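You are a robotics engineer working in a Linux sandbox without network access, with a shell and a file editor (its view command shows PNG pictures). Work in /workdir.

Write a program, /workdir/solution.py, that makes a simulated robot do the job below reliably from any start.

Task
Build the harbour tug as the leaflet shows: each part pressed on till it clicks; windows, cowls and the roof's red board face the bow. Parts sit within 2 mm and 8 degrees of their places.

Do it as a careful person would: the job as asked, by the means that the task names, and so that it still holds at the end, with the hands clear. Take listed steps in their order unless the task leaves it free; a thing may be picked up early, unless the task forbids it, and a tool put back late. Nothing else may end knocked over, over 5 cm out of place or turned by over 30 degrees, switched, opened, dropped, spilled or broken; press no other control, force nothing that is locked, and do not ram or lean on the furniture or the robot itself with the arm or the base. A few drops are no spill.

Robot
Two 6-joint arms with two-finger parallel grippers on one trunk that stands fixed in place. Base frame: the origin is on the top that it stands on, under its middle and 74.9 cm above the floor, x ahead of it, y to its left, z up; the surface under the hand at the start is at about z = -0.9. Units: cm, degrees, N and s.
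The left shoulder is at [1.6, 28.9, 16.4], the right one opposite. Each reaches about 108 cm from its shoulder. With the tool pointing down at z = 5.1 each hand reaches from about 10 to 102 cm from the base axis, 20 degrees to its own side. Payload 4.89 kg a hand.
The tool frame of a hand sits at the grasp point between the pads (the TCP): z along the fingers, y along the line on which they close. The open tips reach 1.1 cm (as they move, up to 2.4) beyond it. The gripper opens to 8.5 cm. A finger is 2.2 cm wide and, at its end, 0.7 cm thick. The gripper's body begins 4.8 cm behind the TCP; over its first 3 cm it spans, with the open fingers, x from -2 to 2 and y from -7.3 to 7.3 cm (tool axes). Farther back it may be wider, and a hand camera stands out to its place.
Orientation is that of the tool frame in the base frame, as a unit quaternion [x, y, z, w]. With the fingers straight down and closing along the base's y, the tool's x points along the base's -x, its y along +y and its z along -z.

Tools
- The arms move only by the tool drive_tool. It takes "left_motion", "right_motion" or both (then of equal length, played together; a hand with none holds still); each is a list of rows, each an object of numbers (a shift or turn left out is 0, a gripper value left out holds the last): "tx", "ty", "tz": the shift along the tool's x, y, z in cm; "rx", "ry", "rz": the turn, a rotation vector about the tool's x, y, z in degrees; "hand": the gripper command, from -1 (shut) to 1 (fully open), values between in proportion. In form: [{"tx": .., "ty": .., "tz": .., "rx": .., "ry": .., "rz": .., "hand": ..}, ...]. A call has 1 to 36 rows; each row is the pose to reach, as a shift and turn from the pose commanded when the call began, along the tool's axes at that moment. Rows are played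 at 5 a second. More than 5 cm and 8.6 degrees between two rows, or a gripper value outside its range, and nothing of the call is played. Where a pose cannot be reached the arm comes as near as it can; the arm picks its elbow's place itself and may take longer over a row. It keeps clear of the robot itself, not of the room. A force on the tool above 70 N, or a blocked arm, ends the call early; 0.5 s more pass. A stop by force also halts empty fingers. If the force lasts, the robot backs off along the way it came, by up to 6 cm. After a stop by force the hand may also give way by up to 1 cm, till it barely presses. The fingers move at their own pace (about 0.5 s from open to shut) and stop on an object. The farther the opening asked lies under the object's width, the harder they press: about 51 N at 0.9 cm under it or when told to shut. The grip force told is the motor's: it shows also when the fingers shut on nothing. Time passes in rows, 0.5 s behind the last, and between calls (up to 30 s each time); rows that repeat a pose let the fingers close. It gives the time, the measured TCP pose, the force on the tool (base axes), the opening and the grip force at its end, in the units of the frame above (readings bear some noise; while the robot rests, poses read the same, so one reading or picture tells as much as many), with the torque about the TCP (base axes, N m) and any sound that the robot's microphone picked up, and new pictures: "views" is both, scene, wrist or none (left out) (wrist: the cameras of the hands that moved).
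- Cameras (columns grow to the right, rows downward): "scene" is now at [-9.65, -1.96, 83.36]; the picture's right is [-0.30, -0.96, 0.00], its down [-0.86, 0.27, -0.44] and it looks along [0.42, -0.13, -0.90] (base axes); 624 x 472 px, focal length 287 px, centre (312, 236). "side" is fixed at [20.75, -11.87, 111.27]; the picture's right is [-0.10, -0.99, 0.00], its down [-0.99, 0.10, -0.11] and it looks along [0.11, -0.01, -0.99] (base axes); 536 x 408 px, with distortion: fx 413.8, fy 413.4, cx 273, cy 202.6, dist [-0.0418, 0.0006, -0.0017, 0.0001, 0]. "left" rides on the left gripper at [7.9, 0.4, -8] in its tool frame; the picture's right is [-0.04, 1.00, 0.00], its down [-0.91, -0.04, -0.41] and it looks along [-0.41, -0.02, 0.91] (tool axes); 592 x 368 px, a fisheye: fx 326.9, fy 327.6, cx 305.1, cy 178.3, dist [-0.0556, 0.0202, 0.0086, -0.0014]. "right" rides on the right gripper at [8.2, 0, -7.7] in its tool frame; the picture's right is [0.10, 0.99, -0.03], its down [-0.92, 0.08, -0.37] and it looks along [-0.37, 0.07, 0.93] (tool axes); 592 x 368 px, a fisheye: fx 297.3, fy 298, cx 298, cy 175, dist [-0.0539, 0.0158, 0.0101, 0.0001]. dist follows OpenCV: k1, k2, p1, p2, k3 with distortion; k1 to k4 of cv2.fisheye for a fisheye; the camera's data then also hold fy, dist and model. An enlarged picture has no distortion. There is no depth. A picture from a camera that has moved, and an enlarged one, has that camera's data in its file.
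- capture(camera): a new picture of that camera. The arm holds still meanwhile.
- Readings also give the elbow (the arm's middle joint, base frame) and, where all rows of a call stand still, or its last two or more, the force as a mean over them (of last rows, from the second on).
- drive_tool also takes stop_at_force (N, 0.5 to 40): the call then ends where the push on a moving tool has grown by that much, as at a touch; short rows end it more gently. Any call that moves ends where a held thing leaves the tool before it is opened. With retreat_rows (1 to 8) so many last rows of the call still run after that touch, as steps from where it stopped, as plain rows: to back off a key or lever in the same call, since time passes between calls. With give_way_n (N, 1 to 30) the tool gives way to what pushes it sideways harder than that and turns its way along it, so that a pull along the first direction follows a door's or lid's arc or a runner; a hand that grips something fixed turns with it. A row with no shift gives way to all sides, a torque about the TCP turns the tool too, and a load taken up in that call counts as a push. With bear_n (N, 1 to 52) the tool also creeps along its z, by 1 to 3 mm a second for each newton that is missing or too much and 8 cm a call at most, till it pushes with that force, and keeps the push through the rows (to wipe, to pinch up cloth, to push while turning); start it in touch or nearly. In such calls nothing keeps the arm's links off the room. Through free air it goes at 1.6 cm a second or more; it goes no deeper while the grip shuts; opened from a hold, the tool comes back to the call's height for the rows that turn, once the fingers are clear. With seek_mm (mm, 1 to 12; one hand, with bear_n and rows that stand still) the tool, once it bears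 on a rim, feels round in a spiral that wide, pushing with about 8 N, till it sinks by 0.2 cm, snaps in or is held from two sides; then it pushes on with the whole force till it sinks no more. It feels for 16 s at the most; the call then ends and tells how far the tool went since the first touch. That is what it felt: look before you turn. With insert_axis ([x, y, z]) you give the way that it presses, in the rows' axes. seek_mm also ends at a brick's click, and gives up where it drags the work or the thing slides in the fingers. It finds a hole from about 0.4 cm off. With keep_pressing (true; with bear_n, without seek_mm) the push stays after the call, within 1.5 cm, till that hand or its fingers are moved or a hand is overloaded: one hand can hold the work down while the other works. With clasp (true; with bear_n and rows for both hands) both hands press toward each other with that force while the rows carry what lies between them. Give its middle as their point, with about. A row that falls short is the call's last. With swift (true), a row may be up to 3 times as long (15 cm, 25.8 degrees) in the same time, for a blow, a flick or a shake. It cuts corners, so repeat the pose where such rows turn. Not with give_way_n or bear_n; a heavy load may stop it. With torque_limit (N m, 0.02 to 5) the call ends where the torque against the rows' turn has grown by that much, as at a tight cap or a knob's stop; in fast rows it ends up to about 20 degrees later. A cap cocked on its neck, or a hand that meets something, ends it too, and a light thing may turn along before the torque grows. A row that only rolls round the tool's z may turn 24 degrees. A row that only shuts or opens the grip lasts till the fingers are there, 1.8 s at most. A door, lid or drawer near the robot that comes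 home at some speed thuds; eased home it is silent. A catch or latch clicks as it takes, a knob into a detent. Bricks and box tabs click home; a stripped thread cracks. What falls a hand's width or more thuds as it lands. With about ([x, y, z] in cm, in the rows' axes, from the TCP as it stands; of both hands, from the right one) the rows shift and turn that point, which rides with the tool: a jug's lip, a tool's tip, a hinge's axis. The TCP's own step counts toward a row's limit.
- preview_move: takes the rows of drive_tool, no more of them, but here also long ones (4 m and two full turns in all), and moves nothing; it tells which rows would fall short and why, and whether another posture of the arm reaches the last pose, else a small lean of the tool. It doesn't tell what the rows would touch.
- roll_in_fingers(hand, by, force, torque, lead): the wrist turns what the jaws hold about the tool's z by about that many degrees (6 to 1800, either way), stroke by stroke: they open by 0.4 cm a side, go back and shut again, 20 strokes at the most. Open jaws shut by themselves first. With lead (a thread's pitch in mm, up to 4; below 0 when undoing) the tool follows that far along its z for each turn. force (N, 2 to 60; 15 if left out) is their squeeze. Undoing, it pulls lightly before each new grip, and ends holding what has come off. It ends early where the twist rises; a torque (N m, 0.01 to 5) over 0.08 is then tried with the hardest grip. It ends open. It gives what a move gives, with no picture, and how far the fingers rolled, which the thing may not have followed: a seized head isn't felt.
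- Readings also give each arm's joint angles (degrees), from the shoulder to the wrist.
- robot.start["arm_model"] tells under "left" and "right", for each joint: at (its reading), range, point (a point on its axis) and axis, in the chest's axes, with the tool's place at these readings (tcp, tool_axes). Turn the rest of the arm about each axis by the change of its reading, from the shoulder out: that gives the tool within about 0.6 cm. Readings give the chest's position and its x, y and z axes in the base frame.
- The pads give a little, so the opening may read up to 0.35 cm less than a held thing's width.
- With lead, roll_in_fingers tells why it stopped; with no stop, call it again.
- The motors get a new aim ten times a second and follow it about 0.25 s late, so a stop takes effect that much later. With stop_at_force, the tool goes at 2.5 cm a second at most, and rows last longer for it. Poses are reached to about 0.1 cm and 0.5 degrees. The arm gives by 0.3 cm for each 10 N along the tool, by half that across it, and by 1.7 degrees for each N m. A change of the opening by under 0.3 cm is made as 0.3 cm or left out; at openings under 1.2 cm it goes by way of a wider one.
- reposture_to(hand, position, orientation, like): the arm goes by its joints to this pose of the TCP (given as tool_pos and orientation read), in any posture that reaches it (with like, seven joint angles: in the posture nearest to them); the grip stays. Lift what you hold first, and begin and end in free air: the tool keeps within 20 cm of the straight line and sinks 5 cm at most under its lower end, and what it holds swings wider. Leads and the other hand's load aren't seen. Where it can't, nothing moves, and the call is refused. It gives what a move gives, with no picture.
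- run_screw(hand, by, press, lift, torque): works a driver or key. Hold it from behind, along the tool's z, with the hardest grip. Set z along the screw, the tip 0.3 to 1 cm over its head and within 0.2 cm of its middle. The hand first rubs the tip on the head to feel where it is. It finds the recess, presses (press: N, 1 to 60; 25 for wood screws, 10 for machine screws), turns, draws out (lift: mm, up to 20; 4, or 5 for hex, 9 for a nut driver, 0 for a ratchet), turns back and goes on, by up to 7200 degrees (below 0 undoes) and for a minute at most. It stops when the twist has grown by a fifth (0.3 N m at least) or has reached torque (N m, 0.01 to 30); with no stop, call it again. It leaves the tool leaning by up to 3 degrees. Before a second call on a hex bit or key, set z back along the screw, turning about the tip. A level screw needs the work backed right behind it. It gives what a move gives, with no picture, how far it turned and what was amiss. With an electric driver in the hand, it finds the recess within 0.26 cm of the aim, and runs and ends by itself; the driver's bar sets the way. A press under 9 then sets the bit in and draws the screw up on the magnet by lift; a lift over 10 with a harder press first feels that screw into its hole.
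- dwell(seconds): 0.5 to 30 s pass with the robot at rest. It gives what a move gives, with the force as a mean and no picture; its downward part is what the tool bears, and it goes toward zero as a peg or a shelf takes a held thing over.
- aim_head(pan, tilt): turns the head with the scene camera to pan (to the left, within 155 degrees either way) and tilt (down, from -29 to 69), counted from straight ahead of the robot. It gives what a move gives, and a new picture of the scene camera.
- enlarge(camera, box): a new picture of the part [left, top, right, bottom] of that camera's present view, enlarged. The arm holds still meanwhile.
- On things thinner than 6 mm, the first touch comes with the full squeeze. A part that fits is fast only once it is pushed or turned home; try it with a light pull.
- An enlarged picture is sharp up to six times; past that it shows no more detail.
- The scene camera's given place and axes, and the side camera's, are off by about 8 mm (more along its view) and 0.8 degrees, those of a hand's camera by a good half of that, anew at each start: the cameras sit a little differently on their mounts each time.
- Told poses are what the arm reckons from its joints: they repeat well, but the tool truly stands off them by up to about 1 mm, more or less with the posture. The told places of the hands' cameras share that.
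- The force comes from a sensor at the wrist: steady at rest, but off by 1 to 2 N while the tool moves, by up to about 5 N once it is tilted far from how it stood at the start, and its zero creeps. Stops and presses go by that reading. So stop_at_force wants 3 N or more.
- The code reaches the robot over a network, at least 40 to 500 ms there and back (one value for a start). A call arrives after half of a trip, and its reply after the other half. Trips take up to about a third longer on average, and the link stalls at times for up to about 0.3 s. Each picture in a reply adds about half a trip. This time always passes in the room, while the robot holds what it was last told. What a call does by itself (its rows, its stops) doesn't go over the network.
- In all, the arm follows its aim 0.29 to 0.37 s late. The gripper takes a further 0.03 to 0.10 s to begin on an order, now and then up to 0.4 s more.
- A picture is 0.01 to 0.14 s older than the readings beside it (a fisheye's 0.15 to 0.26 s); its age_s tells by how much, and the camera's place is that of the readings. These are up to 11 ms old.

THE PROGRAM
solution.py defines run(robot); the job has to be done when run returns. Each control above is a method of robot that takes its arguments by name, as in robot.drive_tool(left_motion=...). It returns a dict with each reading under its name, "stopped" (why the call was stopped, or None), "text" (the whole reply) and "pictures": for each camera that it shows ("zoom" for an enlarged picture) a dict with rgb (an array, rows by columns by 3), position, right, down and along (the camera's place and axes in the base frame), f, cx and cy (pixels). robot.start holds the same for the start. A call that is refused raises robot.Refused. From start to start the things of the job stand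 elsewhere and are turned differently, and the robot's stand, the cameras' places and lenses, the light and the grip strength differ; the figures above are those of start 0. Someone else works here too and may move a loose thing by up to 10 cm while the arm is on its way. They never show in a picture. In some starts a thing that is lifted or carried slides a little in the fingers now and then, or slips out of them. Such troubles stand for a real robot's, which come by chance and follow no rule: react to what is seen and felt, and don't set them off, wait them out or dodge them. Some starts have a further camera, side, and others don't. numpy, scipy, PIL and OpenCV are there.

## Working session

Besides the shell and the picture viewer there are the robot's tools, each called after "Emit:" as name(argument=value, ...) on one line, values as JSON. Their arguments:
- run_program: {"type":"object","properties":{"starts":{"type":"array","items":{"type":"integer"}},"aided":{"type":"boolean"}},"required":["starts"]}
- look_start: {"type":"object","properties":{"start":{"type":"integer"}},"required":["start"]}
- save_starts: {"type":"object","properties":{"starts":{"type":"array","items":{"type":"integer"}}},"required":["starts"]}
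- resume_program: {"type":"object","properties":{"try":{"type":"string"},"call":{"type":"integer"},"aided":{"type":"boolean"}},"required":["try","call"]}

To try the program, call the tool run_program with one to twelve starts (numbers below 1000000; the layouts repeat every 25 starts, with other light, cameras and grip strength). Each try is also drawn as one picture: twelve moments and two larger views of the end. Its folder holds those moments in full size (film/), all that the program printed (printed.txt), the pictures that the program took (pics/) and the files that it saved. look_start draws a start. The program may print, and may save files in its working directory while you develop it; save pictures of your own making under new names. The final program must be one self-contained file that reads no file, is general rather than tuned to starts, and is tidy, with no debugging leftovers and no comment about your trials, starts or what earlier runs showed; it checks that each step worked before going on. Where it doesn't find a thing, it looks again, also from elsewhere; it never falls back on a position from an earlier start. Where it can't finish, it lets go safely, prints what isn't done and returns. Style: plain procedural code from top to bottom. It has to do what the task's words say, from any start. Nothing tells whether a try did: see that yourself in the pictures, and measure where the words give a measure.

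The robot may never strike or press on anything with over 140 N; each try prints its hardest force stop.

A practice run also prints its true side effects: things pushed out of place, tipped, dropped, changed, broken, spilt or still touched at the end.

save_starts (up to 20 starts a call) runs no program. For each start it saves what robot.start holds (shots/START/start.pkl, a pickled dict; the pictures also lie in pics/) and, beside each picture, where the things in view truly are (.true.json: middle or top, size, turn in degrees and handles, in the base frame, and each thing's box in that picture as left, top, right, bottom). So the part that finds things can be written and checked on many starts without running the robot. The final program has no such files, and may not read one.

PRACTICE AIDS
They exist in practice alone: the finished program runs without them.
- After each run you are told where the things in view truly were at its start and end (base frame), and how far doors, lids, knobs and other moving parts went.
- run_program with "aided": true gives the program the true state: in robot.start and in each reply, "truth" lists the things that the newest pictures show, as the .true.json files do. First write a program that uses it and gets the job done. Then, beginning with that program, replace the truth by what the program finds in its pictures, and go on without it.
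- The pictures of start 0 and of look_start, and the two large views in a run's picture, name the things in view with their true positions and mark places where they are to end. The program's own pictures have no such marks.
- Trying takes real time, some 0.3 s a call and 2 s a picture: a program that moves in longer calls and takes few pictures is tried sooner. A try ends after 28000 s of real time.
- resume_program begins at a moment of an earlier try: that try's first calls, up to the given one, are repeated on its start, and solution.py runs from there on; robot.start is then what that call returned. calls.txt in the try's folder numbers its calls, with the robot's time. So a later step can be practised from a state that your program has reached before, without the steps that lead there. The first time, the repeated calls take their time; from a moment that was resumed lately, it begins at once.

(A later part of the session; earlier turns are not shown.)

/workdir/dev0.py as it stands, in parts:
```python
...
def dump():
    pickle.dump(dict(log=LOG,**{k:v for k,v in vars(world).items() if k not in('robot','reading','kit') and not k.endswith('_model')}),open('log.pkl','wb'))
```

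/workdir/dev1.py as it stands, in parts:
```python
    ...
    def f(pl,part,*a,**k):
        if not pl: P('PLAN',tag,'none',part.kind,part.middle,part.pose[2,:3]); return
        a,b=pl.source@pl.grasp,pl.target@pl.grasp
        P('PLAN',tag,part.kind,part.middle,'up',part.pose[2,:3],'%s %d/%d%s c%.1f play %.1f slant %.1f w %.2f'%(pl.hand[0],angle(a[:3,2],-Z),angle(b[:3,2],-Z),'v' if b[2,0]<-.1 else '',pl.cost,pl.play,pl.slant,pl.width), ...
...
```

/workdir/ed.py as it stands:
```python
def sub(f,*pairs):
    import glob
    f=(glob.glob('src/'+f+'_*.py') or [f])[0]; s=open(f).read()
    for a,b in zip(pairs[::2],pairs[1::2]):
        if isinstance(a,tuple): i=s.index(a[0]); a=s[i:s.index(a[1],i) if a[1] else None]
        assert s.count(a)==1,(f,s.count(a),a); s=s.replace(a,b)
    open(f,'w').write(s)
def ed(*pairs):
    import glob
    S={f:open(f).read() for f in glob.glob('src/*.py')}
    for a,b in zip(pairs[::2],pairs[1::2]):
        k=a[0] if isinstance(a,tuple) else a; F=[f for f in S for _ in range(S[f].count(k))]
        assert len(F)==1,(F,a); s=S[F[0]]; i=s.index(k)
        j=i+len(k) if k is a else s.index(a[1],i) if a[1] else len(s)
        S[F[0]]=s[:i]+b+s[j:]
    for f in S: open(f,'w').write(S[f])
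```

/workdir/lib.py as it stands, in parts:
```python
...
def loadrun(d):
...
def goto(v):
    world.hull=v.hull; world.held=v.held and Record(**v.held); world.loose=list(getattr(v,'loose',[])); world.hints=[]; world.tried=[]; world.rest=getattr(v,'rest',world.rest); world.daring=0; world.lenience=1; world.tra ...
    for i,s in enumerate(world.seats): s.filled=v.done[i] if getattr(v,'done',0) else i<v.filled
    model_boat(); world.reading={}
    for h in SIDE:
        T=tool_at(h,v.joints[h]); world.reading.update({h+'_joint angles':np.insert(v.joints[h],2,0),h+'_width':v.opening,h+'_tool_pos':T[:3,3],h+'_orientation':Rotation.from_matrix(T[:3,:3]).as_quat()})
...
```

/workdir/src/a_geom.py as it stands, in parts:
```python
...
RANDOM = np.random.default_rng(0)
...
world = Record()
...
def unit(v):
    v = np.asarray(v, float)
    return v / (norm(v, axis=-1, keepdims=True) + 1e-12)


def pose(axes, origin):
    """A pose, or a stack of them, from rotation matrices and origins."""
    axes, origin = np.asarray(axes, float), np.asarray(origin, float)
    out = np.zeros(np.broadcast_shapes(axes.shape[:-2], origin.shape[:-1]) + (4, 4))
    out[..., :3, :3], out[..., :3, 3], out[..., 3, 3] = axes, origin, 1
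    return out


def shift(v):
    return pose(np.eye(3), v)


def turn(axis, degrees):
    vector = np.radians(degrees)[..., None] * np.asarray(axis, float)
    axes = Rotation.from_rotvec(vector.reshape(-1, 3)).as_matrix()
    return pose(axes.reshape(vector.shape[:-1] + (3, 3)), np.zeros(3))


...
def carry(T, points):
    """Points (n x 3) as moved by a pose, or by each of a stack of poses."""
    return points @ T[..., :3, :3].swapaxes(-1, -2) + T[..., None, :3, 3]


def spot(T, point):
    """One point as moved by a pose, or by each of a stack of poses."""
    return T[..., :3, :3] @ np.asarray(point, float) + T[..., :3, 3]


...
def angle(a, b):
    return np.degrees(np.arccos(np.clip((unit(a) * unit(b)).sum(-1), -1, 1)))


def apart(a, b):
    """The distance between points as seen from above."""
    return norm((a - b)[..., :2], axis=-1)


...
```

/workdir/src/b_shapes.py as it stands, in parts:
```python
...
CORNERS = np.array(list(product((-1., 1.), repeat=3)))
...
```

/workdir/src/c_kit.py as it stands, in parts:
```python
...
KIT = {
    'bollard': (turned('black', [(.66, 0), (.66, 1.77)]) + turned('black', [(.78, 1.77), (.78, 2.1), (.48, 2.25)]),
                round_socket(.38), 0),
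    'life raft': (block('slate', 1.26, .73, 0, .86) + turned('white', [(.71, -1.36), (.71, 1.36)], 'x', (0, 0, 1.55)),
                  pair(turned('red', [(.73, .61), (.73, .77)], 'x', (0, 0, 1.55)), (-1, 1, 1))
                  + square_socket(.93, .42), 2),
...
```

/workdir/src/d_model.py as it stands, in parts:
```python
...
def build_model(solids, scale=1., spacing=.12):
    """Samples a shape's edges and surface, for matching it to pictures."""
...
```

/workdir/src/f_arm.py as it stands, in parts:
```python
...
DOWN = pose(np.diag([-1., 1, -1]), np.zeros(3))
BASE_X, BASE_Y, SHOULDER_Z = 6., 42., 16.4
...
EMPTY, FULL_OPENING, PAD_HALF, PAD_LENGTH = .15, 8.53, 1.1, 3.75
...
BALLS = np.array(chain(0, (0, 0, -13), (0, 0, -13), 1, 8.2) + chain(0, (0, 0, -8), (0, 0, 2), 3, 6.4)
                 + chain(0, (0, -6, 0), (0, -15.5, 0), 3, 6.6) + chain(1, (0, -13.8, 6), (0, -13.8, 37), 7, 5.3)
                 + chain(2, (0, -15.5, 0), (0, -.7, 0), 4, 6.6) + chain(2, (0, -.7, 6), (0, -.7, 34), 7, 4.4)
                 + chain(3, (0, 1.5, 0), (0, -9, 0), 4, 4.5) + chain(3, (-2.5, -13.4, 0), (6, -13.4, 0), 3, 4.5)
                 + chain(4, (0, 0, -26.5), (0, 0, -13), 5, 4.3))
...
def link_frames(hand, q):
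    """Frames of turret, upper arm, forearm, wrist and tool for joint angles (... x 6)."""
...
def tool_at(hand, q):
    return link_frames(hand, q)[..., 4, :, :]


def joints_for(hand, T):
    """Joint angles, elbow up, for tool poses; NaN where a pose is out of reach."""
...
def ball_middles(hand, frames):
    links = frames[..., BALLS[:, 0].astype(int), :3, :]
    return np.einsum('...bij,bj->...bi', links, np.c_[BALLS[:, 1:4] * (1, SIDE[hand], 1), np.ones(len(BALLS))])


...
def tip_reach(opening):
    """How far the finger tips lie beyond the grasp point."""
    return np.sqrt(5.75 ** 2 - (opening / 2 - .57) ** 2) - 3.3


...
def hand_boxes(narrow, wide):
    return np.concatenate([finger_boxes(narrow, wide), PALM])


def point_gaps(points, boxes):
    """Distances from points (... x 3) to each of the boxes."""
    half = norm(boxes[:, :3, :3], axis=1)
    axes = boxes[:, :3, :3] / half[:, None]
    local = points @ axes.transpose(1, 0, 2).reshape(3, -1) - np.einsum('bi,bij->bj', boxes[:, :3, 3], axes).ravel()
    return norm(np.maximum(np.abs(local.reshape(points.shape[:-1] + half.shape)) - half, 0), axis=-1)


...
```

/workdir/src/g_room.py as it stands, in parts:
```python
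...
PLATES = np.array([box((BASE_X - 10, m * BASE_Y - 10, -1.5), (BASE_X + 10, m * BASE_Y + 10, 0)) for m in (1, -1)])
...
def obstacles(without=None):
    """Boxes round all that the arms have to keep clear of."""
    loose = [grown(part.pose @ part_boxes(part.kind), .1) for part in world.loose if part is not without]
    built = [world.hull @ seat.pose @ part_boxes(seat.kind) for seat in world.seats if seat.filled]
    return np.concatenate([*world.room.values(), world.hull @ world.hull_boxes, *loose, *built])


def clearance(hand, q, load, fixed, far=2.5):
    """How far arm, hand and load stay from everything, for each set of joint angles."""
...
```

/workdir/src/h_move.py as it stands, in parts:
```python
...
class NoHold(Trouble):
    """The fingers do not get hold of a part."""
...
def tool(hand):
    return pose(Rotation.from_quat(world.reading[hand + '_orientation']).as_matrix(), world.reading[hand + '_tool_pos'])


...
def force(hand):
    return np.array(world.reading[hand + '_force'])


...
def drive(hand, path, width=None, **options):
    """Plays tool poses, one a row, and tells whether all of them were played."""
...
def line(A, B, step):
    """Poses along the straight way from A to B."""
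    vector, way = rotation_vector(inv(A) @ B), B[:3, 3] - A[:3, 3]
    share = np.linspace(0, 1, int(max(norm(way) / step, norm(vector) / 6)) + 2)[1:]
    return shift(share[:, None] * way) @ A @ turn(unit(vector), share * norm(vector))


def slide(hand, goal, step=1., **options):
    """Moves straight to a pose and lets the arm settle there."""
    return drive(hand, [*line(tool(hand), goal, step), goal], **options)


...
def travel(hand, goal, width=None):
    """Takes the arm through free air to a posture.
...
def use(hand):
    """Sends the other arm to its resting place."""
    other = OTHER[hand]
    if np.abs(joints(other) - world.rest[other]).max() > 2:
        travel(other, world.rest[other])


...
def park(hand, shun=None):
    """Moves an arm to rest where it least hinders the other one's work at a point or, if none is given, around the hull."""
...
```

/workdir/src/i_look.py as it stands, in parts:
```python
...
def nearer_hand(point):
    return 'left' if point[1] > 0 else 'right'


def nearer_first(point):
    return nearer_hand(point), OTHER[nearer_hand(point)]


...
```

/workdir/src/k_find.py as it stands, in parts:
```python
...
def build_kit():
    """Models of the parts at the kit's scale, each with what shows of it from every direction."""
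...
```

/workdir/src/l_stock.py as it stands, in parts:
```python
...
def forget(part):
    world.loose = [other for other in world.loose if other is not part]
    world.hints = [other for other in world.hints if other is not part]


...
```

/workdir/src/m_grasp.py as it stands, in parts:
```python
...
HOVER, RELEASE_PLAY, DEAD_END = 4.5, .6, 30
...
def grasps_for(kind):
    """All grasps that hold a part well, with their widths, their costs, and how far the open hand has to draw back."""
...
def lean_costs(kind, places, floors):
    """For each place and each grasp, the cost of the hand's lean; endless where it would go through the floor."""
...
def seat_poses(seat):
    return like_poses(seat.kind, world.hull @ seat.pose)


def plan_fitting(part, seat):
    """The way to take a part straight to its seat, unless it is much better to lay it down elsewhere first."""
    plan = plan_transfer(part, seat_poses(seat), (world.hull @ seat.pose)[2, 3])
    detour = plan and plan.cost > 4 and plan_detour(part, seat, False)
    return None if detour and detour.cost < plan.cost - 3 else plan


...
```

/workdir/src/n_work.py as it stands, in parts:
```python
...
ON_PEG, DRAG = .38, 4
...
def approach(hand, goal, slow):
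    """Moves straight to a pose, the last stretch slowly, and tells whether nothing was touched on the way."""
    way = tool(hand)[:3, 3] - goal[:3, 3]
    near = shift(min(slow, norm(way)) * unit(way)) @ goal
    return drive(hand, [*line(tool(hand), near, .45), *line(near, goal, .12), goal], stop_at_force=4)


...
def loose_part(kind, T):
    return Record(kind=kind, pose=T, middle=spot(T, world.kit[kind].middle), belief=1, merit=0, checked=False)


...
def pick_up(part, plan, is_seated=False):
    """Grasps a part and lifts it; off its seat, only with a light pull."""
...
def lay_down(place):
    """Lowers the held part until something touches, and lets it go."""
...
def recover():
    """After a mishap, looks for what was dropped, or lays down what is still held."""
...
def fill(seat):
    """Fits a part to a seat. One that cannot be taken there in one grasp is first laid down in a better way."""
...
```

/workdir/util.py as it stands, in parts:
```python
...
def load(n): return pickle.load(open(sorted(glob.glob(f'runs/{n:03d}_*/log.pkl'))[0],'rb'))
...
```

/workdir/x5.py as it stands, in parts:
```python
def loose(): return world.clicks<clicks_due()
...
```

```bash
cd /workdir && export OMP_NUM_THREADS=1; cat > t58.py <<'EOF'
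from lib import *
V=loadrun('runs/043_start176'); goto(V[69])
res=pickle.load(open('runs/045_start176/res.pkl','rb'))
def terms(q,w):
    F=link_frames('right',q); load=hand_boxes(w,w); m=ball_middles('right',F); r=BALLS[:,4]; out={}
    local=carry(inv(F[4]),m); G=point_gaps(local,load)-r[:,None]
    names=['pad','fback','flink','knuckle','outer']*2+['palm0','palm1','palm2','cam']
    groups=dict(base=[0],turret=[1,2,3],shoulder=[4,5,6],upper=range(7,14),elbow=range(14,18),fore=range(18,25))
    for gn,ix in groups.items():
        for b,n in enumerate(names): out[gn,n]=min(out.get((gn,n),99),G[list(ix),b].min())
        if gn!='fore':
            for n,jx in dict(w1=range(25,29),w2=range(29,32),w3=range(32,35),body=range(35,37)).items():
                out[gn,n]=(cdist(m[list(ix)],m[list(jx)])-r[list(ix)][:,None]-r[list(jx)]).min()
    return out
B=[(r[2][r[3]],r[1]) for r in res if r[3] is not None]; Fr=[(r[2][(r[3] or 0)-1],r[1]) for r in res]
TB=[terms(*b) for b in B]; TF=[terms(*f) for f in Fr]; K=list(TB[0])
b=np.array([[t[k] for k in K] for t in TB]); f=np.array([[t[k] for k in K] for t in TF])
pickle.dump((K,b,f,B,Fr),open('/tmp/terms.pkl','wb'))
low=np.percentile(f,.3,axis=0); lowc=np.minimum(low,2.5); ex=(b-lowc); who=ex.argmin(1)
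for i,k in enumerate(K):
    if low[i]<3: print(k,'free min',np.sort(f[:,i])[[0,3,10,30]].round(2),'blamed',(who==i).sum(),np.percentile(b[who==i,i],[10,50,90,100]).round(2) if (who==i).any() else '')
im=np.full((620,1240,3),255,np.uint8); g=np.array(list(product(np.linspace(-1,1,7),repeat=3)))
for q,w in Fr:
    T=tool_at('right',q); load=hand_boxes(w,w)
    for j,ix in enumerate(([0,5,1,6],[2,7,3,8],[4,9,10,11],[12,13])):
        p=carry(T@load[ix],g).reshape(-1,3); rr=apart(p,np.array([6,-42,0])); k=(rr<14.9)&(rr>4)&(p[:,2]>-1)&(p[:,2]<21)
        im[(590-p[k,2]*28).astype(int),((rr[k]-4)*28+310*j).astype(int)]=0
for j in range(4):
    for r in range(4,15,2): cv2.line(im,(310*j+(r-4)*28,0),(310*j+(r-4)*28,620),(0,0,255) if r==4 else (255,180,180),1)
for z in range(0,22,4): cv2.line(im,(0,590-z*28),(1240,590-z*28),(255,180,180),1)
cv2.imwrite('pics/a.png',im)
EOF
rm -f pics/a.png; python t58.py
```

```text
('base', 'pad') free min [-1.16 -1.11 -1.03 -0.66] blamed 47 [-0.82 -0.02  0.68  0.96]
('base', 'fback') free min [-1.02 -0.73 -0.54 -0.31] blamed 22 [-0.63 -0.01  0.76  0.94]
('base', 'flink') free min [-0.79 -0.6  -0.44 -0.21] blamed 49 [-0.48  0.13  0.69  1.03]
('base', 'knuckle') free min [-0.14  0.31  0.66  0.89] blamed 12 [0.52 1.05 1.44 1.54]
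('base', 'outer') free min [-0.02  0.74  0.92  1.24] blamed 29 [0.66 1.23 1.46 1.94]
('base', 'palm0') free min [1.86 2.41 2.72 3.04] blamed 13 [2.18 2.63 3.11 3.43]
('base', 'palm1') free min [1.82 2.82 3.15 3.56] blamed 5 [1.8  2.8  3.09 3.13]
('turret', 'flink') free min [2.68 2.84 3.07 3.26] blamed 20 [3.59 4.08 4.33 4.57]
('turret', 'knuckle') free min [2.36 2.74 2.88 3.16] blamed 72 [2.83 3.5  4.09 4.43]
('turret', 'outer') free min [1.83 2.21 2.52 3.04] blamed 2 [2.44 2.68 2.92 2.98]
('turret', 'palm1') free min [1.04 1.66 2.34 2.95] blamed 8 [1.01 1.43 2.12 2.42]
('turret', 'palm2') free min [2.47 2.75 3.13 3.58] blamed 11 [2.5  3.01 3.72 3.81]
('turret', 'cam') free min [-0.39 -0.32  0.04  0.43] blamed 14 [-0.6  -0.26  0.64  0.98]
('turret', 'w1') free min [2.68 2.73 2.77 2.83] blamed 103 [2.56 2.69 2.82 3.78]
('shoulder', 'outer') free min [0.08 0.29 0.67 1.05] blamed 28 [0.34 0.94 1.33 2.1 ]
('shoulder', 'palm0') free min [2.18 2.62 2.79 3.16] blamed 25 [2.35 2.95 3.82 4.4 ]
('shoulder', 'palm1') free min [-0.47 -0.42  0.08  0.44] blamed 4 [-0.73 -0.71 -0.54 -0.47]
('shoulder', 'palm2') free min [-0.39  0.13  0.43  0.92] blamed 18 [-0.17  0.3   0.79  1.07]
('shoulder', 'cam') free min [-1.88 -1.77 -1.48 -1.23] blamed 96 [-1.23 -0.56  0.37  0.95]
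('shoulder', 'w2') free min [2.53 2.65 2.82 2.99] blamed 0 
('upper', 'w2') free min [1.86 1.91 2.04 2.14] blamed 54 [1.81 1.95 3.12 4.3 ]
```

View /workdir/pics/a.png

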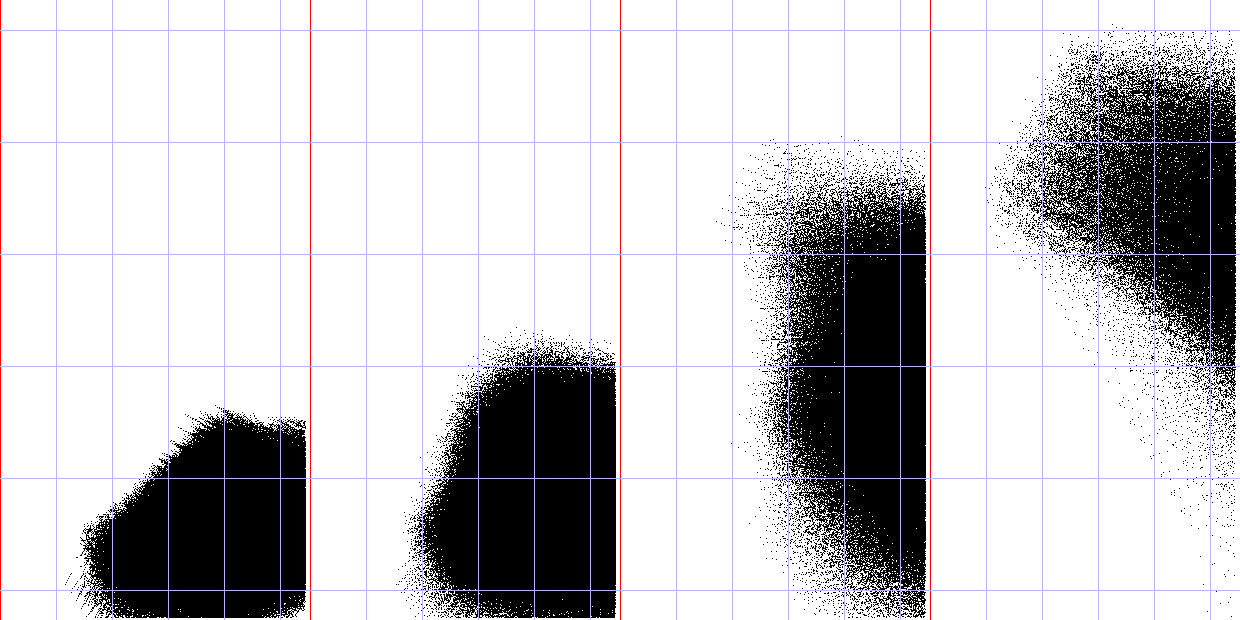

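```bash
cd /workdir && export OMP_NUM_THREADS=1; cat > t59.py <<'EOF'
from lib import *
V=loadrun('runs/043_start176'); goto(V[69])
K,b,f,B,Fr=pickle.load(open('/tmp/terms.pkl','rb'))
QB=np.array([q for q,w in B]); WB=np.array([w for q,w in B]); QF=np.array([q for q,w in Fr]); WF=np.array([w for q,w in Fr])
FB,FF=link_frames('right',QB),link_frames('right',QF); foot=np.array([6,-42,4.9])
w1=norm(FB[:,3,:3,3]-foot,axis=1)-17.1; print('w1',np.sort(w1)[[0,10,50,100,110,120,130,140]],np.sort(norm(FF[:,3,:3,3]-foot,axis=1)-17.1)[:5])
up=b[:,K.index(('upper','w2'))]
sh=np.min([b[:,i] for i,k in enumerate(K) if k[0]=='shoulder' and k[1] in('outer','palm1','palm2','cam')],0)
k=(w1>0)&(up>2.5)&(sh>2); print(k.sum())
LB=spot(inv(FB[:,4]),foot); LF=spot(inv(FF[:,4]),foot)
im=np.full((620,1240,3),255,np.uint8)
for L,W,c in ((LF,WF,(0,160,0)),(LB[k],WB[k],(0,0,255))):
    for p,w in zip(L,W):
        j=int(abs(p[1])>abs(p[0])*.6)
        if np.hypot(*p[:2])<18: cv2.circle(im,(int(np.hypot(*p[:2])*30+620*j),int(400-p[2]*30)),2,c,-1 if w else 1)
for j in range(2):
    for r in range(0,19,2): cv2.line(im,(620*j+r*30,0),(620*j+r*30,620),(0,0,0) if r%10==0 else (255,200,200),1)
for z in range(-6,14,2): cv2.line(im,(0,400-z*30),(1240,400-z*30),(0,0,0) if z%10==0 else (255,200,200),1)
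cv2.imwrite('pics/a.png',im)
EOF
rm -f pics/a.png; python t59.py
```

```text
w1 [4.391 6.434 7.364 7.792 7.875 7.932 8.008 8.069] [4.453 5.088 5.257 5.951 6.006]
269
```

View /workdir/pics/a.png

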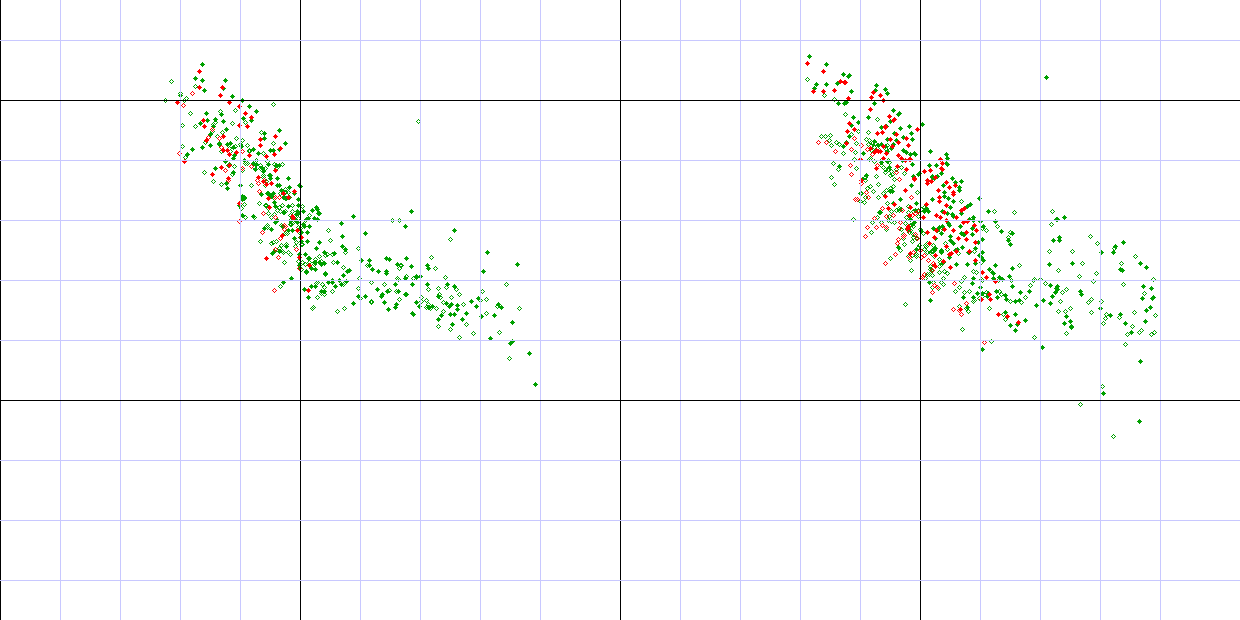

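```bash
cd /workdir && export OMP_NUM_THREADS=1; cat > t60.py <<'EOF'
from lib import *
import re
rows=[]
for d in sorted(glob.glob('runs/03[468]_*')+glob.glob('runs/04[13]_*')):
    try: D=pickle.load(open(d+'/log.pkl','rb'))
    except Exception: continue
    world.scale=D['scale']; M={}
    L=open(d+'/out.txt').read().split('\n'); plan=None
    for i,l in enumerate(L):
        if l.startswith('PLAN') and 'none' not in l: plan=l
        m=re.match(r'photo (\d+) take_hold<pick_up',l)
        if not m: continue
        v=D['log'][int(m[1])]; nxt=L[i+1:i+9]; c=[x for x in nxt[:5] if re.match(r' #\d+ \S+ take_hold<',x)]
        if not c: continue
        _,kind,_,U,s=v['fits'][0]; T=v['tool'].copy(); T[:3,3]=eval(re.search(r'\[.*?\]',c[0])[0]); w=float(re.search(r' w (\S+)',plan)[1]); got=float(re.search(r' w (\S+)',c[0])[1])
        a=[x for x in nxt[:4] if 'approach<' in x]; T[:3,3]=eval(re.search(r'\[.*?\]',a[0])[0])
        if kind not in M: M[kind]=build_model(KIT[kind][0],world.scale)
        p=carry(inv(T)@U,M[kind].skin); deep=np.minimum(PAD_HALF-abs(p[:,0]),tip_reach(w)-p[:,2]); k=(deep>0)&(p[:,2]>-1)
        bite=min(deep[k&(p[:,1]*s>(p[k,1]*s).max()-.15)].max() for s in(1,-1)) if k.any() else 0
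        rest=' '.join(L[i+1:i+16]).split('GOAL')[0].split('INSPECT')[0]
        out='noclose' if 'did not close' in rest else 'slip' if 'slipped' in rest else 'sit' if 'sit well' in rest else 'ok'
        rows.append((d[5:],kind,bite,'play 1.8' in plan,out,w,got,float(re.search(r' c(\S+) play',plan)[1])))
pickle.dump(rows,open('/tmp/bite.pkl','wb'))
import collections
rows=[r for r in rows if '164' not in r[0] or r[1]!='cowl' or not r[3]]
for sk in (False,True):
    for a,b in ((0,.2),(.2,.3),(.3,.4),(.4,.5),(.5,.6),(.6,.8),(.8,2)):
        print(sk,a,b,dict(collections.Counter(r[4] for r in rows if r[3]==sk and a<=r[2]<b)))
for r in rows:
    if r[4]=='noclose' or r[3]: print(*[round(x,2) if isinstance(x,float) else x for x in r])
EOF
python t60.py
```

```text
False 0 0.2 {'ok': 1, 'noclose': 3}
False 0.2 0.3 {'ok': 76, 'sit': 4, 'noclose': 4, 'slip': 4}
False 0.3 0.4 {'ok': 66, 'slip': 1}
False 0.4 0.5 {'ok': 105, 'noclose': 1, 'slip': 1, 'sit': 1}
False 0.5 0.6 {'ok': 232, 'noclose': 1, 'slip': 4}
False 0.6 0.8 {'ok': 454, 'slip': 9, 'noclose': 2}
False 0.8 2 {'ok': 398, 'slip': 3}
True 0 0.2 {'noclose': 3, 'ok': 2}
True 0.2 0.3 {'ok': 3, 'slip': 1, 'noclose': 1}
True 0.3 0.4 {'ok': 1}
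True 0.4 0.5 {'ok': 2}
True 0.5 0.6 {}
True 0.6 0.8 {}
True 0.8 2 {}
034_start117 bollard 0.55 False noclose 1.52 0.0 1.6
036_start122 cowl 0.07 True noclose 1.18 0.0 4.5
036_start122 cowl 0.17 True ok 1.18 1.22 2.0
036_start126 windlass 0.26 False noclose 3.33 0.0 1.9
036_start127 windlass 0.25 False noclose 3.47 0.0 2.9
036_start132 life raft 0.48 True ok 2.16 2.44 4.1
036_start132 mast 0.25 True ok 0.57 0.57 4.8
036_start133 cowl 0.13 False noclose 1.26 0.0 0.6
036_start133 cowl 0.12 False noclose 1.26 0.0 3.6
036_start133 cowl 0.1 False noclose 1.26 0.0 0.7
036_start134 cowl 0.44 False noclose 1.25 0.0 0.8
038_start131 bollard 0.63 False noclose 1.49 0.0 1.2
038_start158 cowl 0.23 True ok 1.26 1.32 4.2
041_start145 green light 0.42 True ok 1.27 1.29 1.3
041_start164 bollard 0.66 False noclose 1.55 0.0 1.6
041_start164 cowl 0.27 False noclose 1.23 0.0 4.6
043_start168 life raft 0.22 False noclose 2.76 0.0 4.0
043_start171 green light 0.24 True slip 1.25 1.27 1.8
043_start171 green light 0.29 True ok 1.25 1.2 4.0
043_start172 cowl 0.05 True noclose 1.18 0.0 5.5
043_start172 cowl 0.1 True noclose 1.18 0.0 34.8
043_start172 cowl 0.11 True ok 1.18 1.24 1.5
043_start176 bollard 0.34 True ok 2.21 2.4 5.8
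043_start176 windlass 0.24 True noclose 2.37 0.0 6.6
```

```bash
cd /workdir && export OMP_NUM_THREADS=1; cat > /tmp/e.py <<'EOF'
from ed import ed
ed("HOVER, RELEASE_PLAY, DEAD_END = 4.5, .6, 30\n","HOVER, RELEASE_PLAY, DEAD_END = 4.5, .6, 30\nFIRM_BITE, WEAK_BITE = .36, .22\n",
"# A grasp is the tool's pose in the part's frame.","# A grasp is the tool's pose in the part's frame. Its bite is how far inside their edges the pads touch the part.",
('''    """All grasps that hold a part well, with''','''    model, found ='''),
'''    """All grasps that hold a part: their widths, costs and points of touch, and how far the open hand has to draw back."""
''',
'''            hold = 0
            for margin in (.45, .05, .22):''','''            hold, touch = 0, np.inf
            for margin in (.05, .22, .45):''',
'''0, .5))) / 3
''','''0, .5))) / 3
                touch = np.where(n > 2, [mu, 0 * mu, mv], touch)
            bite = np.minimum(PAD_HALF - np.abs(touch[0] - sides[:, None]), tips - touch[2])
''',
('''            i, j = np.nonzero((n > 2)''','''def like_poses'''),
'''            i, j = np.nonzero((bite > WEAK_BITE) & (blocked == 0))
            G = frame @ shift(np.c_[sides[i], 0 * i, tips[j] - tip_reach(width)])
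            points = carry(frame, touch[:, i, j].T)
            cost = -3 * hold[i, j] + .3 * apart(points, 0) + .25 * np.abs(touch[0, i, j] - sides[i]) + .03 * (tips[j] - v.min())
            cost += .03 * width + 2 * (width < 1.12) + 2 * (axis == 2) + 3 * (width > 3) * (hold[i, j] < .5)
            cost += 12 * np.maximum(.45 - bite[i, j], 0)
            depth = np.minimum(tips[j] - sv.min(), HOVER) + .7
            found += [(G @ turn(Z, flip), np.full(len(G), width), cost, points, depth) for flip in (0, 180)]
    return Record(**dict(zip(('pose', 'width', 'cost', 'touch', 'depth'), map(np.concatenate, zip(*found)))))


def bites(kind, errors):
    """For each error in a part's pose and each grasp, the bite that is left."""
    grasps = grasps_for(kind)
    pads = grasps.touch + np.multiply.outer((.5, -.5), grasps.width[:, None] * grasps.pose[:, :3, 1])
    pads = np.einsum('...ni,nij->...nj', carry(errors, pads[:, None]) - grasps.pose[:, :3, 3], grasps.pose[:, :3, :3])
    return np.minimum(PAD_HALF - np.abs(pads[..., 0]), tip_reach(grasps.width) - pads[..., 2]).min(0)


''',
"def plan_transfer(part, targets, floor, target_costs=0, askew=False):","def plan_transfer(part, targets, floor, least_bite, target_costs=0, askew=False):",
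('''    rounds = (1.2, 0, 600)''','''    putting = lean_costs(kind, targets, floor)'''),
'''    errors, rounds = np.eye(4)[None], [(1.2, 0, 600), (.55, 0, 2000), (.55, .75, 2000)]
    if askew:
        leans = [turn(turn(Z, bearing)[:3, 0], 13) for bearing in range(0, 360, 60)] + [np.eye(4)]
        skews = shift(part.middle) @ np.concatenate(turn(Z, [[0], [-20], [20]]) @ np.array(leans)) @ shift(-part.middle)
        sources, errors = skews @ sources[0], inv(skews @ sources[0]) @ sources[0]
        rounds = [(1.8, 0, 2500), (1.8, .75, 2500)]
    taking = lean_costs(kind, sources, carry(part.pose, world.kit[kind].corners)[:, 2].min())
    taking += np.where(bites(kind, errors) > least_bite, 0, np.inf)
''',
('''    plan = plan_transfer(part, seat_poses(seat),''','''    return None if detour'''),
'''    targets, floor = seat_poses(seat), (world.hull @ seat.pose)[2, 3]
    plan = plan_transfer(part, targets, floor, FIRM_BITE) or plan_transfer(part, targets, floor, WEAK_BITE)
    detour = plan and plan.cost > 4 and plan_detour(part, seat, FIRM_BITE, False)
''',
"def plan_detour(part, seat, askew):","def plan_detour(part, seat, least_bite, askew):",
'''        plans += filter(None, [plan_transfer(part, shift(.15 * Z) @ np.concatenate(places), point[2], costs, askew)])''',
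'''        targets = shift(.15 * Z) @ np.concatenate(places)
        plans += filter(None, [plan_transfer(part, targets, point[2], least_bite, costs, askew)])''',
("def relay(part, seat):","def fill(seat):"),
'''def plan_drag(part):
    """The hand, its pose on top of a part, and the way on which it can draw the part to a freer place nearby."""
    skin, fixed = carry(part.pose, world.kit[part.kind].skin), np.concatenate([obstacles(part), PLATES])
    walls = fixed[carry(fixed, CORNERS)[..., 2].max(1) > skin[:, 2].min() + .4]
    top = np.r_[part.middle[:2], skin[apart(skin, part.middle) < 1.2, 2].max()]
    choices = product(range(0, 360, 20), (0, -45, 45), (0, 20, 35, 50), range(0, 360, 90), (0, .4))
    bearings, veers, leans, rolls, offsets = np.transpose(list(choices))
    ways, T = DRAG * turn(Z, bearings)[:, :3, 0], turn(Z, bearings + veers) @ turn(Y, leans) @ turn(Z, rolls) @ DOWN
    lowest = tip_reach(0) * Z - np.sign(T[:, 2, :3].round(2)) * (PAD_HALF, .7, 0)
    T = shift(top + offsets[:, None] * unit(ways)) @ T @ shift(-lowest)
    merit = sum(point_gaps(part.middle + share * ways, walls).min(1, initial=DRAG) for share in (.3, .6, 1)) - offsets - leans / 40
    merit += np.minimum(apart(part.middle + ways, (BASE_X, np.sign(part.middle[1]) * BASE_Y, 0)), 22)
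    for world.daring, hand in product(DARING, nearer_first(part.middle)):
        k = np.flatnonzero(merit > merit.max() - 3)
        for step in (0 * ways, ways / 2, ways, 0 * ways + 2 * Z, ways + 2 * Z):
            k = k[clearance(hand, joints_for(hand, shift(step) @ T)[k], hand_boxes(0, 0), fixed, .2) > .05]
        if len(k):
            best = k[(merit[k] + .5 * RANDOM.random(len(k))).argmax()]
            return hand, T[best], ways[best]
    return None


def drag_clear(part):
    """Draws a part away from what it lies against, under the shut finger tips, and tells whether that was possible."""
    plan = world.drags < 4 and plan_drag(part)
    if not plan:
        return False
    hand, T, way = plan
    world.drags += 1
    use(hand)
    travel(hand, joints_for(hand, shift(2 * Z) @ T), 0)
    newtons = float(max(force(hand)[2] + 4, 1))
    if not approach(hand, shift(-.5 * Z) @ T, 1.4):
        drive(hand, line(tool(hand), shift(way) @ tool(hand), .25), bear_n=newtons, insert_axis=(-T[2, :3]).tolist(),
              stop_at_force=12)
    slide(hand, shift((T[2, 3] + 2 - tool(hand)[2, 3]) * Z) @ tool(hand))
    forget(part)
    world.loose.append(loose_part(part.kind, shift(.6 * way) @ part.pose))
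    return True


def plan_relay(part, seat, least_bite):
    """A way to lay a part down elsewhere, with the arm no nearer to the robot's body than it has to be."""
    for world.daring, askew in product(DARING, (False, True)):
        plan = plan_detour(part, seat, least_bite, askew)
        if plan:
            return plan
    return None


def relay(part, seat):
    """Lays a part down in a better place and way. One that cannot be grasped firmly is drawn clear instead.

    Failing that, a weak grasp has to do, or the arm beside the part makes room for the other one.
    """
    near, plan = nearer_hand(part.middle), plan_relay(part, seat, FIRM_BITE)
    if not plan and drag_clear(part):
        return
    plan = plan or plan_relay(part, seat, WEAK_BITE)
    is_cramped = not plan
    if is_cramped:
        world.daring = 0
        park(near, part.middle)
        plan = plan_relay(part, seat, WEAK_BITE)
    if plan:
        pick_up(part, plan)
        lay_down(plan.target)
    if is_cramped:
        park(near)
    if not plan:
        raise NoHold(f'there is no way to grasp the {seat.kind}')


''',
"ON_PEG, DRAG = .38, 4\n","ON_PEG, DRAG = .38, 4\nDARING = (0, .5, 1, 1.5, 2)\n",
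"    world.tried, world.daring = [], 0\n","    world.tried, world.drags = [], 0\n",
'''            if misses > 1 and not is_seated:
                misses = 0
                drag_clear(part)
                continue
''','''            if misses > 1 and not is_seated and drag_clear(part):
                misses = 0
                continue
''')
EOF
PYTHONPATH=. python /tmp/e.py; grep -n "daring" src/*.py | cut -c1-170; grep -n "PLATES" src/*.py | cut -c1-150
```

```text
src/g_room.py:63:        own = 3 * (self_gaps(hand, frames, load, far / 3) + world.daring)
src/n_work.py:325:    for world.daring, hand in product(DARING, nearer_first(part.middle)):
src/n_work.py:356:    for world.daring, askew in product(DARING, (False, True)):
src/n_work.py:374:        world.daring = 0
src/n_work.py:439:    vars(world).update(robot=robot, reading=robot.start, rest={}, trail={hand: [] for hand in SIDE}, daring=0, lenience=1,
src/g_room.py:24:PLATES = np.array([box((BASE_X - 10, m * BASE_Y - 10, -1.5), (BASE_X + 10, m * BASE_Y + 10, 0)) for m in (1, -1)])
src/j_colour.py:145:    scene = [('plate', corners) for corners in carry(PLATES, CORNERS)] + [('wood', carry(world.board, CORNERS))]
src/k_find.py:144:    model, sightings, cover = world.kit[kind], [], box_cover(PLATES)
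src/k_find.py:180:            fits = [fit_edges(model, way, views, free, (.25, .15), box_cover(PLATES)) for way in ways]
src/m_grasp.py:201:    room = point_gaps(spots + .5 * Z, np.concatenate([fixed, PLATES, TRUNK])).min(1) - world.kit[kind].radius
src/n_work.py:59:                              hand_cover(view) + boat_cover() + box_cover(PLATES))
src/n_work.py:315:    skin, fixed = carry(part.pose, world.kit[part.kind].skin), np.concatenate([obstacles(part), PLATES])
```

```bash
cd /workdir && grep -n -A12 "def floor_height" src/*.py | cut -d- -f3- | cut -c1-170; grep -n -A32 "def map_bench" src/*.py | cut -d- -f3- | cut -c1-170; sed -n 136,200p src/k_find.py
```

```text
src/k_find.py:52:def floor_height(points):
    """The height of what a thing would lie on at each of the points."""
    heights = np.full(len(points), world.board[2, 3] - BOARD_HEIGHT / 2)
    built = [seat.pose @ part_boxes(seat.kind) for seat in world.seats if seat.filled]
    boxes = np.concatenate([world.board[None], world.hull @ np.concatenate([world.hull_boxes, *built])])
    boxes = near_boxes(points, 99 * Z, boxes) if len(points) else boxes
    tops = boxes[:, 2, 3] + np.abs(boxes[:, 2, :3]).sum(1)
    for into, top in zip(inv(boxes), tops):
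        over = np.abs(carry(into, points * (1, 1, 0) + (top - .05) * Z)).max(1) < 1
        heights[over] = np.maximum(heights[over], top)
    return heights


src/j_colour.py:104:def map_bench(views):
    """Finds the board, the leaflet and any other large thing on the table."""
    top = -DECK_HEIGHT * world.scale
    table, shown = top - BOARD_HEIGHT, {}
    for name, height in (('wood', top), ('table', table)):
        maps = survey_map(views, height)
        world.tints[name] = typical_tint(maps[:, ::4, ::4].reshape(-1, 3), TINTS[name])
        shown[name] = likeness(maps, (*world.tints[name][:3], .025, .3))
    points = carry(world.bench, MAP_POINTS + table * Z)
    in_open = point_gaps(points, world.hull @ world.hull_boxes[[-len(HULL_PEGS) - 1]])[..., 0] > 3
    frame, low, high = best_rectangle((np.fmin.reduce(shown['wood']) - .4) * in_open, (-4, -34), (16, 34))
    world.board = frame @ box((*low, table), (*high, top))
    bare = np.where(point_gaps(points, world.board[None])[..., 0] < .6, 1, np.fmax.reduce(shown['table']))
    frame, low, high = best_rectangle((.5 - bare) * (np.abs(MAP_POINTS[..., 0] - 24.5) < 5), (26.5, -10), (29, 10))
    leaflet = frame @ leaflet_boxes(np.array([low[0], high[1], table]), np.array([*low, table]))
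    bare[point_gaps(points, frame @ box([(*low, -9)], [(60, high[1], 0)]))[..., 0] < 3] = 1
    large = cv2.morphologyEx(np.uint8(bare < .5), cv2.MORPH_OPEN, disc(7 / MAP_STEP))
    clutter = []
    for row in range(0, len(large), 10):
        columns = np.flatnonzero(np.diff(np.r_[0, large[row:row + 10].mean(0) > .3, 0])).reshape(-1, 2)
        clutter += [box(MAP_POINTS[row, a] + table * Z, MAP_POINTS[row, b - 1] + (MAP_STEP, 10 * MAP_STEP, table + 4))
                    for a, b in columns]
    world.room.update(board=world.board[None], leaflet=leaflet, clutter=world.bench @ np.reshape(clutter, (-1, 4, 4)))


def outlined(view, scene):
    """Where outlines show on the boat's plain white tops: that is all that gives a white part away there."""
    tops = np.zeros(view.rgb.shape[:2], np.uint16)
    for number, (colour, points) in enumerate(scene):
        paint(tops, view, points, 0)
        paint(tops, view, points[points[:, 2] > points[:, 2].max() - .1], number * (colour == 'white'))
    tops[robot_mask(view) > 0] = 0
    plain = ((tops > 0) & (cv2.morphologyEx(tops, cv2.MORPH_GRADIENT, disc(1.3 * view.density + 12)) == 0))[::2, ::2]
def rest_angles(kind, T):
    """By how much a part leans from each of its ways of lying."""
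    ups = world.kit[kind].rests[:, 2, :3]
    return angle(ups, T[2, :3]) if KIT[kind][2] else np.abs(angle(ups, Z) - angle(T[2, :3], Z))


def fit_from(kind, poses, views, slack, count):
    """Fits of a part that begin at those of the given poses that suit the colours best."""
    model, sightings, cover = world.kit[kind], [], box_cover(PLATES)
    merit = colour_merit(model, poses, views, 120)
    least = max(.4 * merit.max(), 0)
    for _ in range(count):
        if merit.max() <= least:
            break
        T = poses[merit.argmax()]
        merit[turned_from(kind, poses, T) < 22] = 0
        merit[angle(poses[:, 2, :3], T[2, :3]) < 30] *= .85
        T, support = fit_edges(model, fit_colours(model, T, views, slack), views, np.maximum(slack, .04), (.35,), cover)
        if support > .45:
            sightings.append(judge(kind, *fit_edges(model, T, views, np.maximum(slack, .04), (.18,), cover), views))
    return sightings


def fit_part(kind, T, views):
    """The best fit of a part near a rough pose: at rest on a level floor or, failing that, leaning on something."""
    model, is_close = world.kit[kind], len(views) > 1
    level, free = np.array((.15, .15, .1, .02, .02, .1)), np.array((.2, .2, .3, .12, .12, .12))

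    def worth(sighting):
        corners = carry(sighting.pose, model.corners)
        gap = (corners[:, 2] - floor_height(corners)).min()
        return sighting.merit * np.clip(1.2 - abs(gap), .6, 1) * (1 if rest_angles(kind, sighting.pose).min() < 6 else .85)

    best = judge(kind, fit_colours(model, T, views, free if is_close else level), .01, views)
    rests = np.concatenate(turn(Z, np.arange(0, 360, 6))[:, None] @ model.rests)
    floors = np.unique(floor_height(best.middle + CORNERS).round(2))
    rests = np.concatenate([shift((*best.middle[:2], floor)) @ rests for floor in floors])
    best = max([best] + fit_from(kind, rests, views, level, 7 if is_close else 3), key=worth)
    for turns in np.split(ALL_TURNS, 3) * is_close:
        if best.votes > .3 and best.support < .75:
            turns = shift(best.middle - spot(turns, model.middle) + .3 * RANDOM.normal(size=(len(turns), 3))) @ turns
            best = max([best] + fit_from(kind, turns, views, free, 8), key=worth)
        if .3 < best.support:
            ways = best.pose @ turn(Z, np.arange(0, 360, 90 if KIT[kind][2] == 1 else 360))
            fits = [fit_edges(model, way, views, free, (.25, .15), box_cover(PLATES)) for way in ways]
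            best = max([best] + [judge(kind, *fit, views) for fit in fits], key=worth)
        if best.support < .4:
            break
    return best


def window_match(T, views):
    """For each of four ways round, how well the dark patches on the wheelhouse's walls match its windows."""
    pattern, dark = np.array([(1, 1, 1), (1, 1, -1), (-1, -1, -1), (-1, 1, 1)]), np.zeros((4, 3))
    patches = np.array([[(2.14, y + dy, z + dz) for dy, dz in product(np.linspace(-.25, .25, 5), repeat=2)]
                        for z, y in product((.7, 1.75), (-1.3, 0, 1.3))]) * world.scale
    for view, k in product(views, range(4)):
        wall = T @ turn(Z, 90 * k)
        facing = wall[:3, 0] @ unit(view.pose[:3, 3] - spot(wall, patches[1, 0]))
        if facing > .25:
            below, pane = np.log(sample(view.rgb, pixels(view, carry(wall, patches)))[..., 0].mean(1) + 3).reshape(2, 3)
            dark[k] += (facing - .2) * np.clip((below - pane - .06) / .12, -1, 1)
    return np.array([(np.roll(pattern, k, 0) * dark).sum() for k in range(4)])
```

```bash
cd /workdir && export OMP_NUM_THREADS=1; cat > /tmp/e.py <<'EOF'
from ed import ed
ed("np.concatenate([obstacles(part), PLATES])\n","obstacles(part)\n",
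"DARING = (0, .5, 1, 1.5, 2)","DARING = (0, .6, 1.2, 1.7)",
'''            recover()
            if is_in_doubt:''','''            recover()
            world.daring = 0
            if is_in_doubt:''')
EOF
PYTHONPATH=. python /tmp/e.py
cat > t61.py <<'EOF'
from lib import *
def show(tag,pl,t):
    if not pl: print('  ',tag,'none',round(time.time()-t)); return
    a,b=pl.source@pl.grasp,pl.target@pl.grasp
    print('  ',tag,'daring',world.daring,'%s %d/%d c%.1f play %.1f slant %.1f w %.2f'%(pl.hand[0],angle(a[:3,2],-Z),angle(b[:3,2],-Z),pl.cost,pl.play,pl.slant,pl.width),'from',a[:3,3],'to',b[:3,3],round(time.time()-t))
for d,n,kind,at in eval(sys.argv[1]):
    V=loadrun('runs/'+d); build_kit(); grasps_for.cache_clear(); goto(V[n]); world.held=None; del V
    part=min((p for p in world.loose if p.kind==kind),key=lambda p:apart(p.middle,np.r_[at,0])); seat=next(s for s in world.seats if not s.filled)
    print(d,kind,part.middle,seat.kind,len(grasps_for(kind).cost))
    t=time.time(); show('fit',plan_fitting(part,seat),t)
    t=time.time(); show('firm',plan_relay(part,seat,FIRM_BITE),t)
    t=time.time(); p=plan_drag(part); print('   drag',world.daring,p and (p[0],p[1][:3,3],angle(p[1][:3,2],-Z),p[2]),round(time.time()-t))
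EOF
(python t61.py "[('043_start176',70,'windlass',(18,-45)),('043_start176',114,'windlass',(12,-48)),('043_start172',103,'cowl',(6,30)),('041_start164',131,'cowl',(19,16))]" > /tmp/o1 2>&1 &
python t61.py "[('043_start171',116,'green light',(15,-35)),('043_start171',138,'green light',(14,-39)),('041_start164',140,'cowl',(20,17))]" > /tmp/o2 2>&1; wait); cat /tmp/o1 /tmp/o2
```

```text
043_start176 windlass [ 18.815 -45.653   0.269] windlass 173426
   fit none 0
   firm daring 1.2 l 51/44 c4.4 play 1.8 slant 0.8 w 3.33 from [ 19.136 -46.003   2.646] to [ 35.582 -33.169   3.703] 81
   drag 0 ('right', array([ 19.627, -44.841,   3.875]), np.float64(50.00000000009616), array([4., 0., 0.])) 0
043_start176 windlass [ 12.498 -48.032   0.557] windlass 173426
   fit none 1
   firm none 130
   drag 1.7 None 0
043_start172 cowl [ 6.447 29.899  0.215] cowl 90500
   fit none 0
   firm daring 1.2 l 51/51 c5.9 play 1.8 slant 0.0 w 1.18 from [ 3.822 28.975  2.11 ] to [31.971 17.186  3.093] 39
   drag 0 ('left', array([ 6.306, 29.096,  3.205]), np.float64(35.00000000016366), array([-0.695, -3.939,  0.   ])) 0
041_start164 cowl [19.141 16.482  0.098] cowl 92716
   fit none 0
   firm daring 0 l 3/3 c3.5 play 1.2 slant 0.0 w 1.23 from [18.734 17.332  2.264] to [27.207 32.165  4.296] 2
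   drag 0 ('left', array([19.141, 16.482,  3.306]), np.float64(0.00011459665254114654), array([-3.759, -1.368,  0.   ])) 0
043_start171 green light [ 14.915 -34.855  -0.381] green light 67368
   fit none 0
   firm daring 0.6 r 58/29 c2.5 play 0.6 slant 0.8 w 1.25 from [ 15.008 -33.002   1.298] to [ 26.902 -32.766   2.979] 16
   drag 0 ('right', array([ 15.818, -33.292,   2.373]), np.float64(50.000000000096165), array([2.   , 3.464, 0.   ])) 0
043_start171 green light [ 14.177 -39.119  -0.381] green light 67368
   fit none 0
   firm none 58
   drag 1.7 None 0
041_start164 cowl [20.263 17.052  0.069] cowl 92716
   fit none 0
   firm none 79
   drag 0 ('left', array([20.263, 17.052,  3.239]), np.float64(0.00011459665254114654), array([-4.,  0.,  0.])) 0
```

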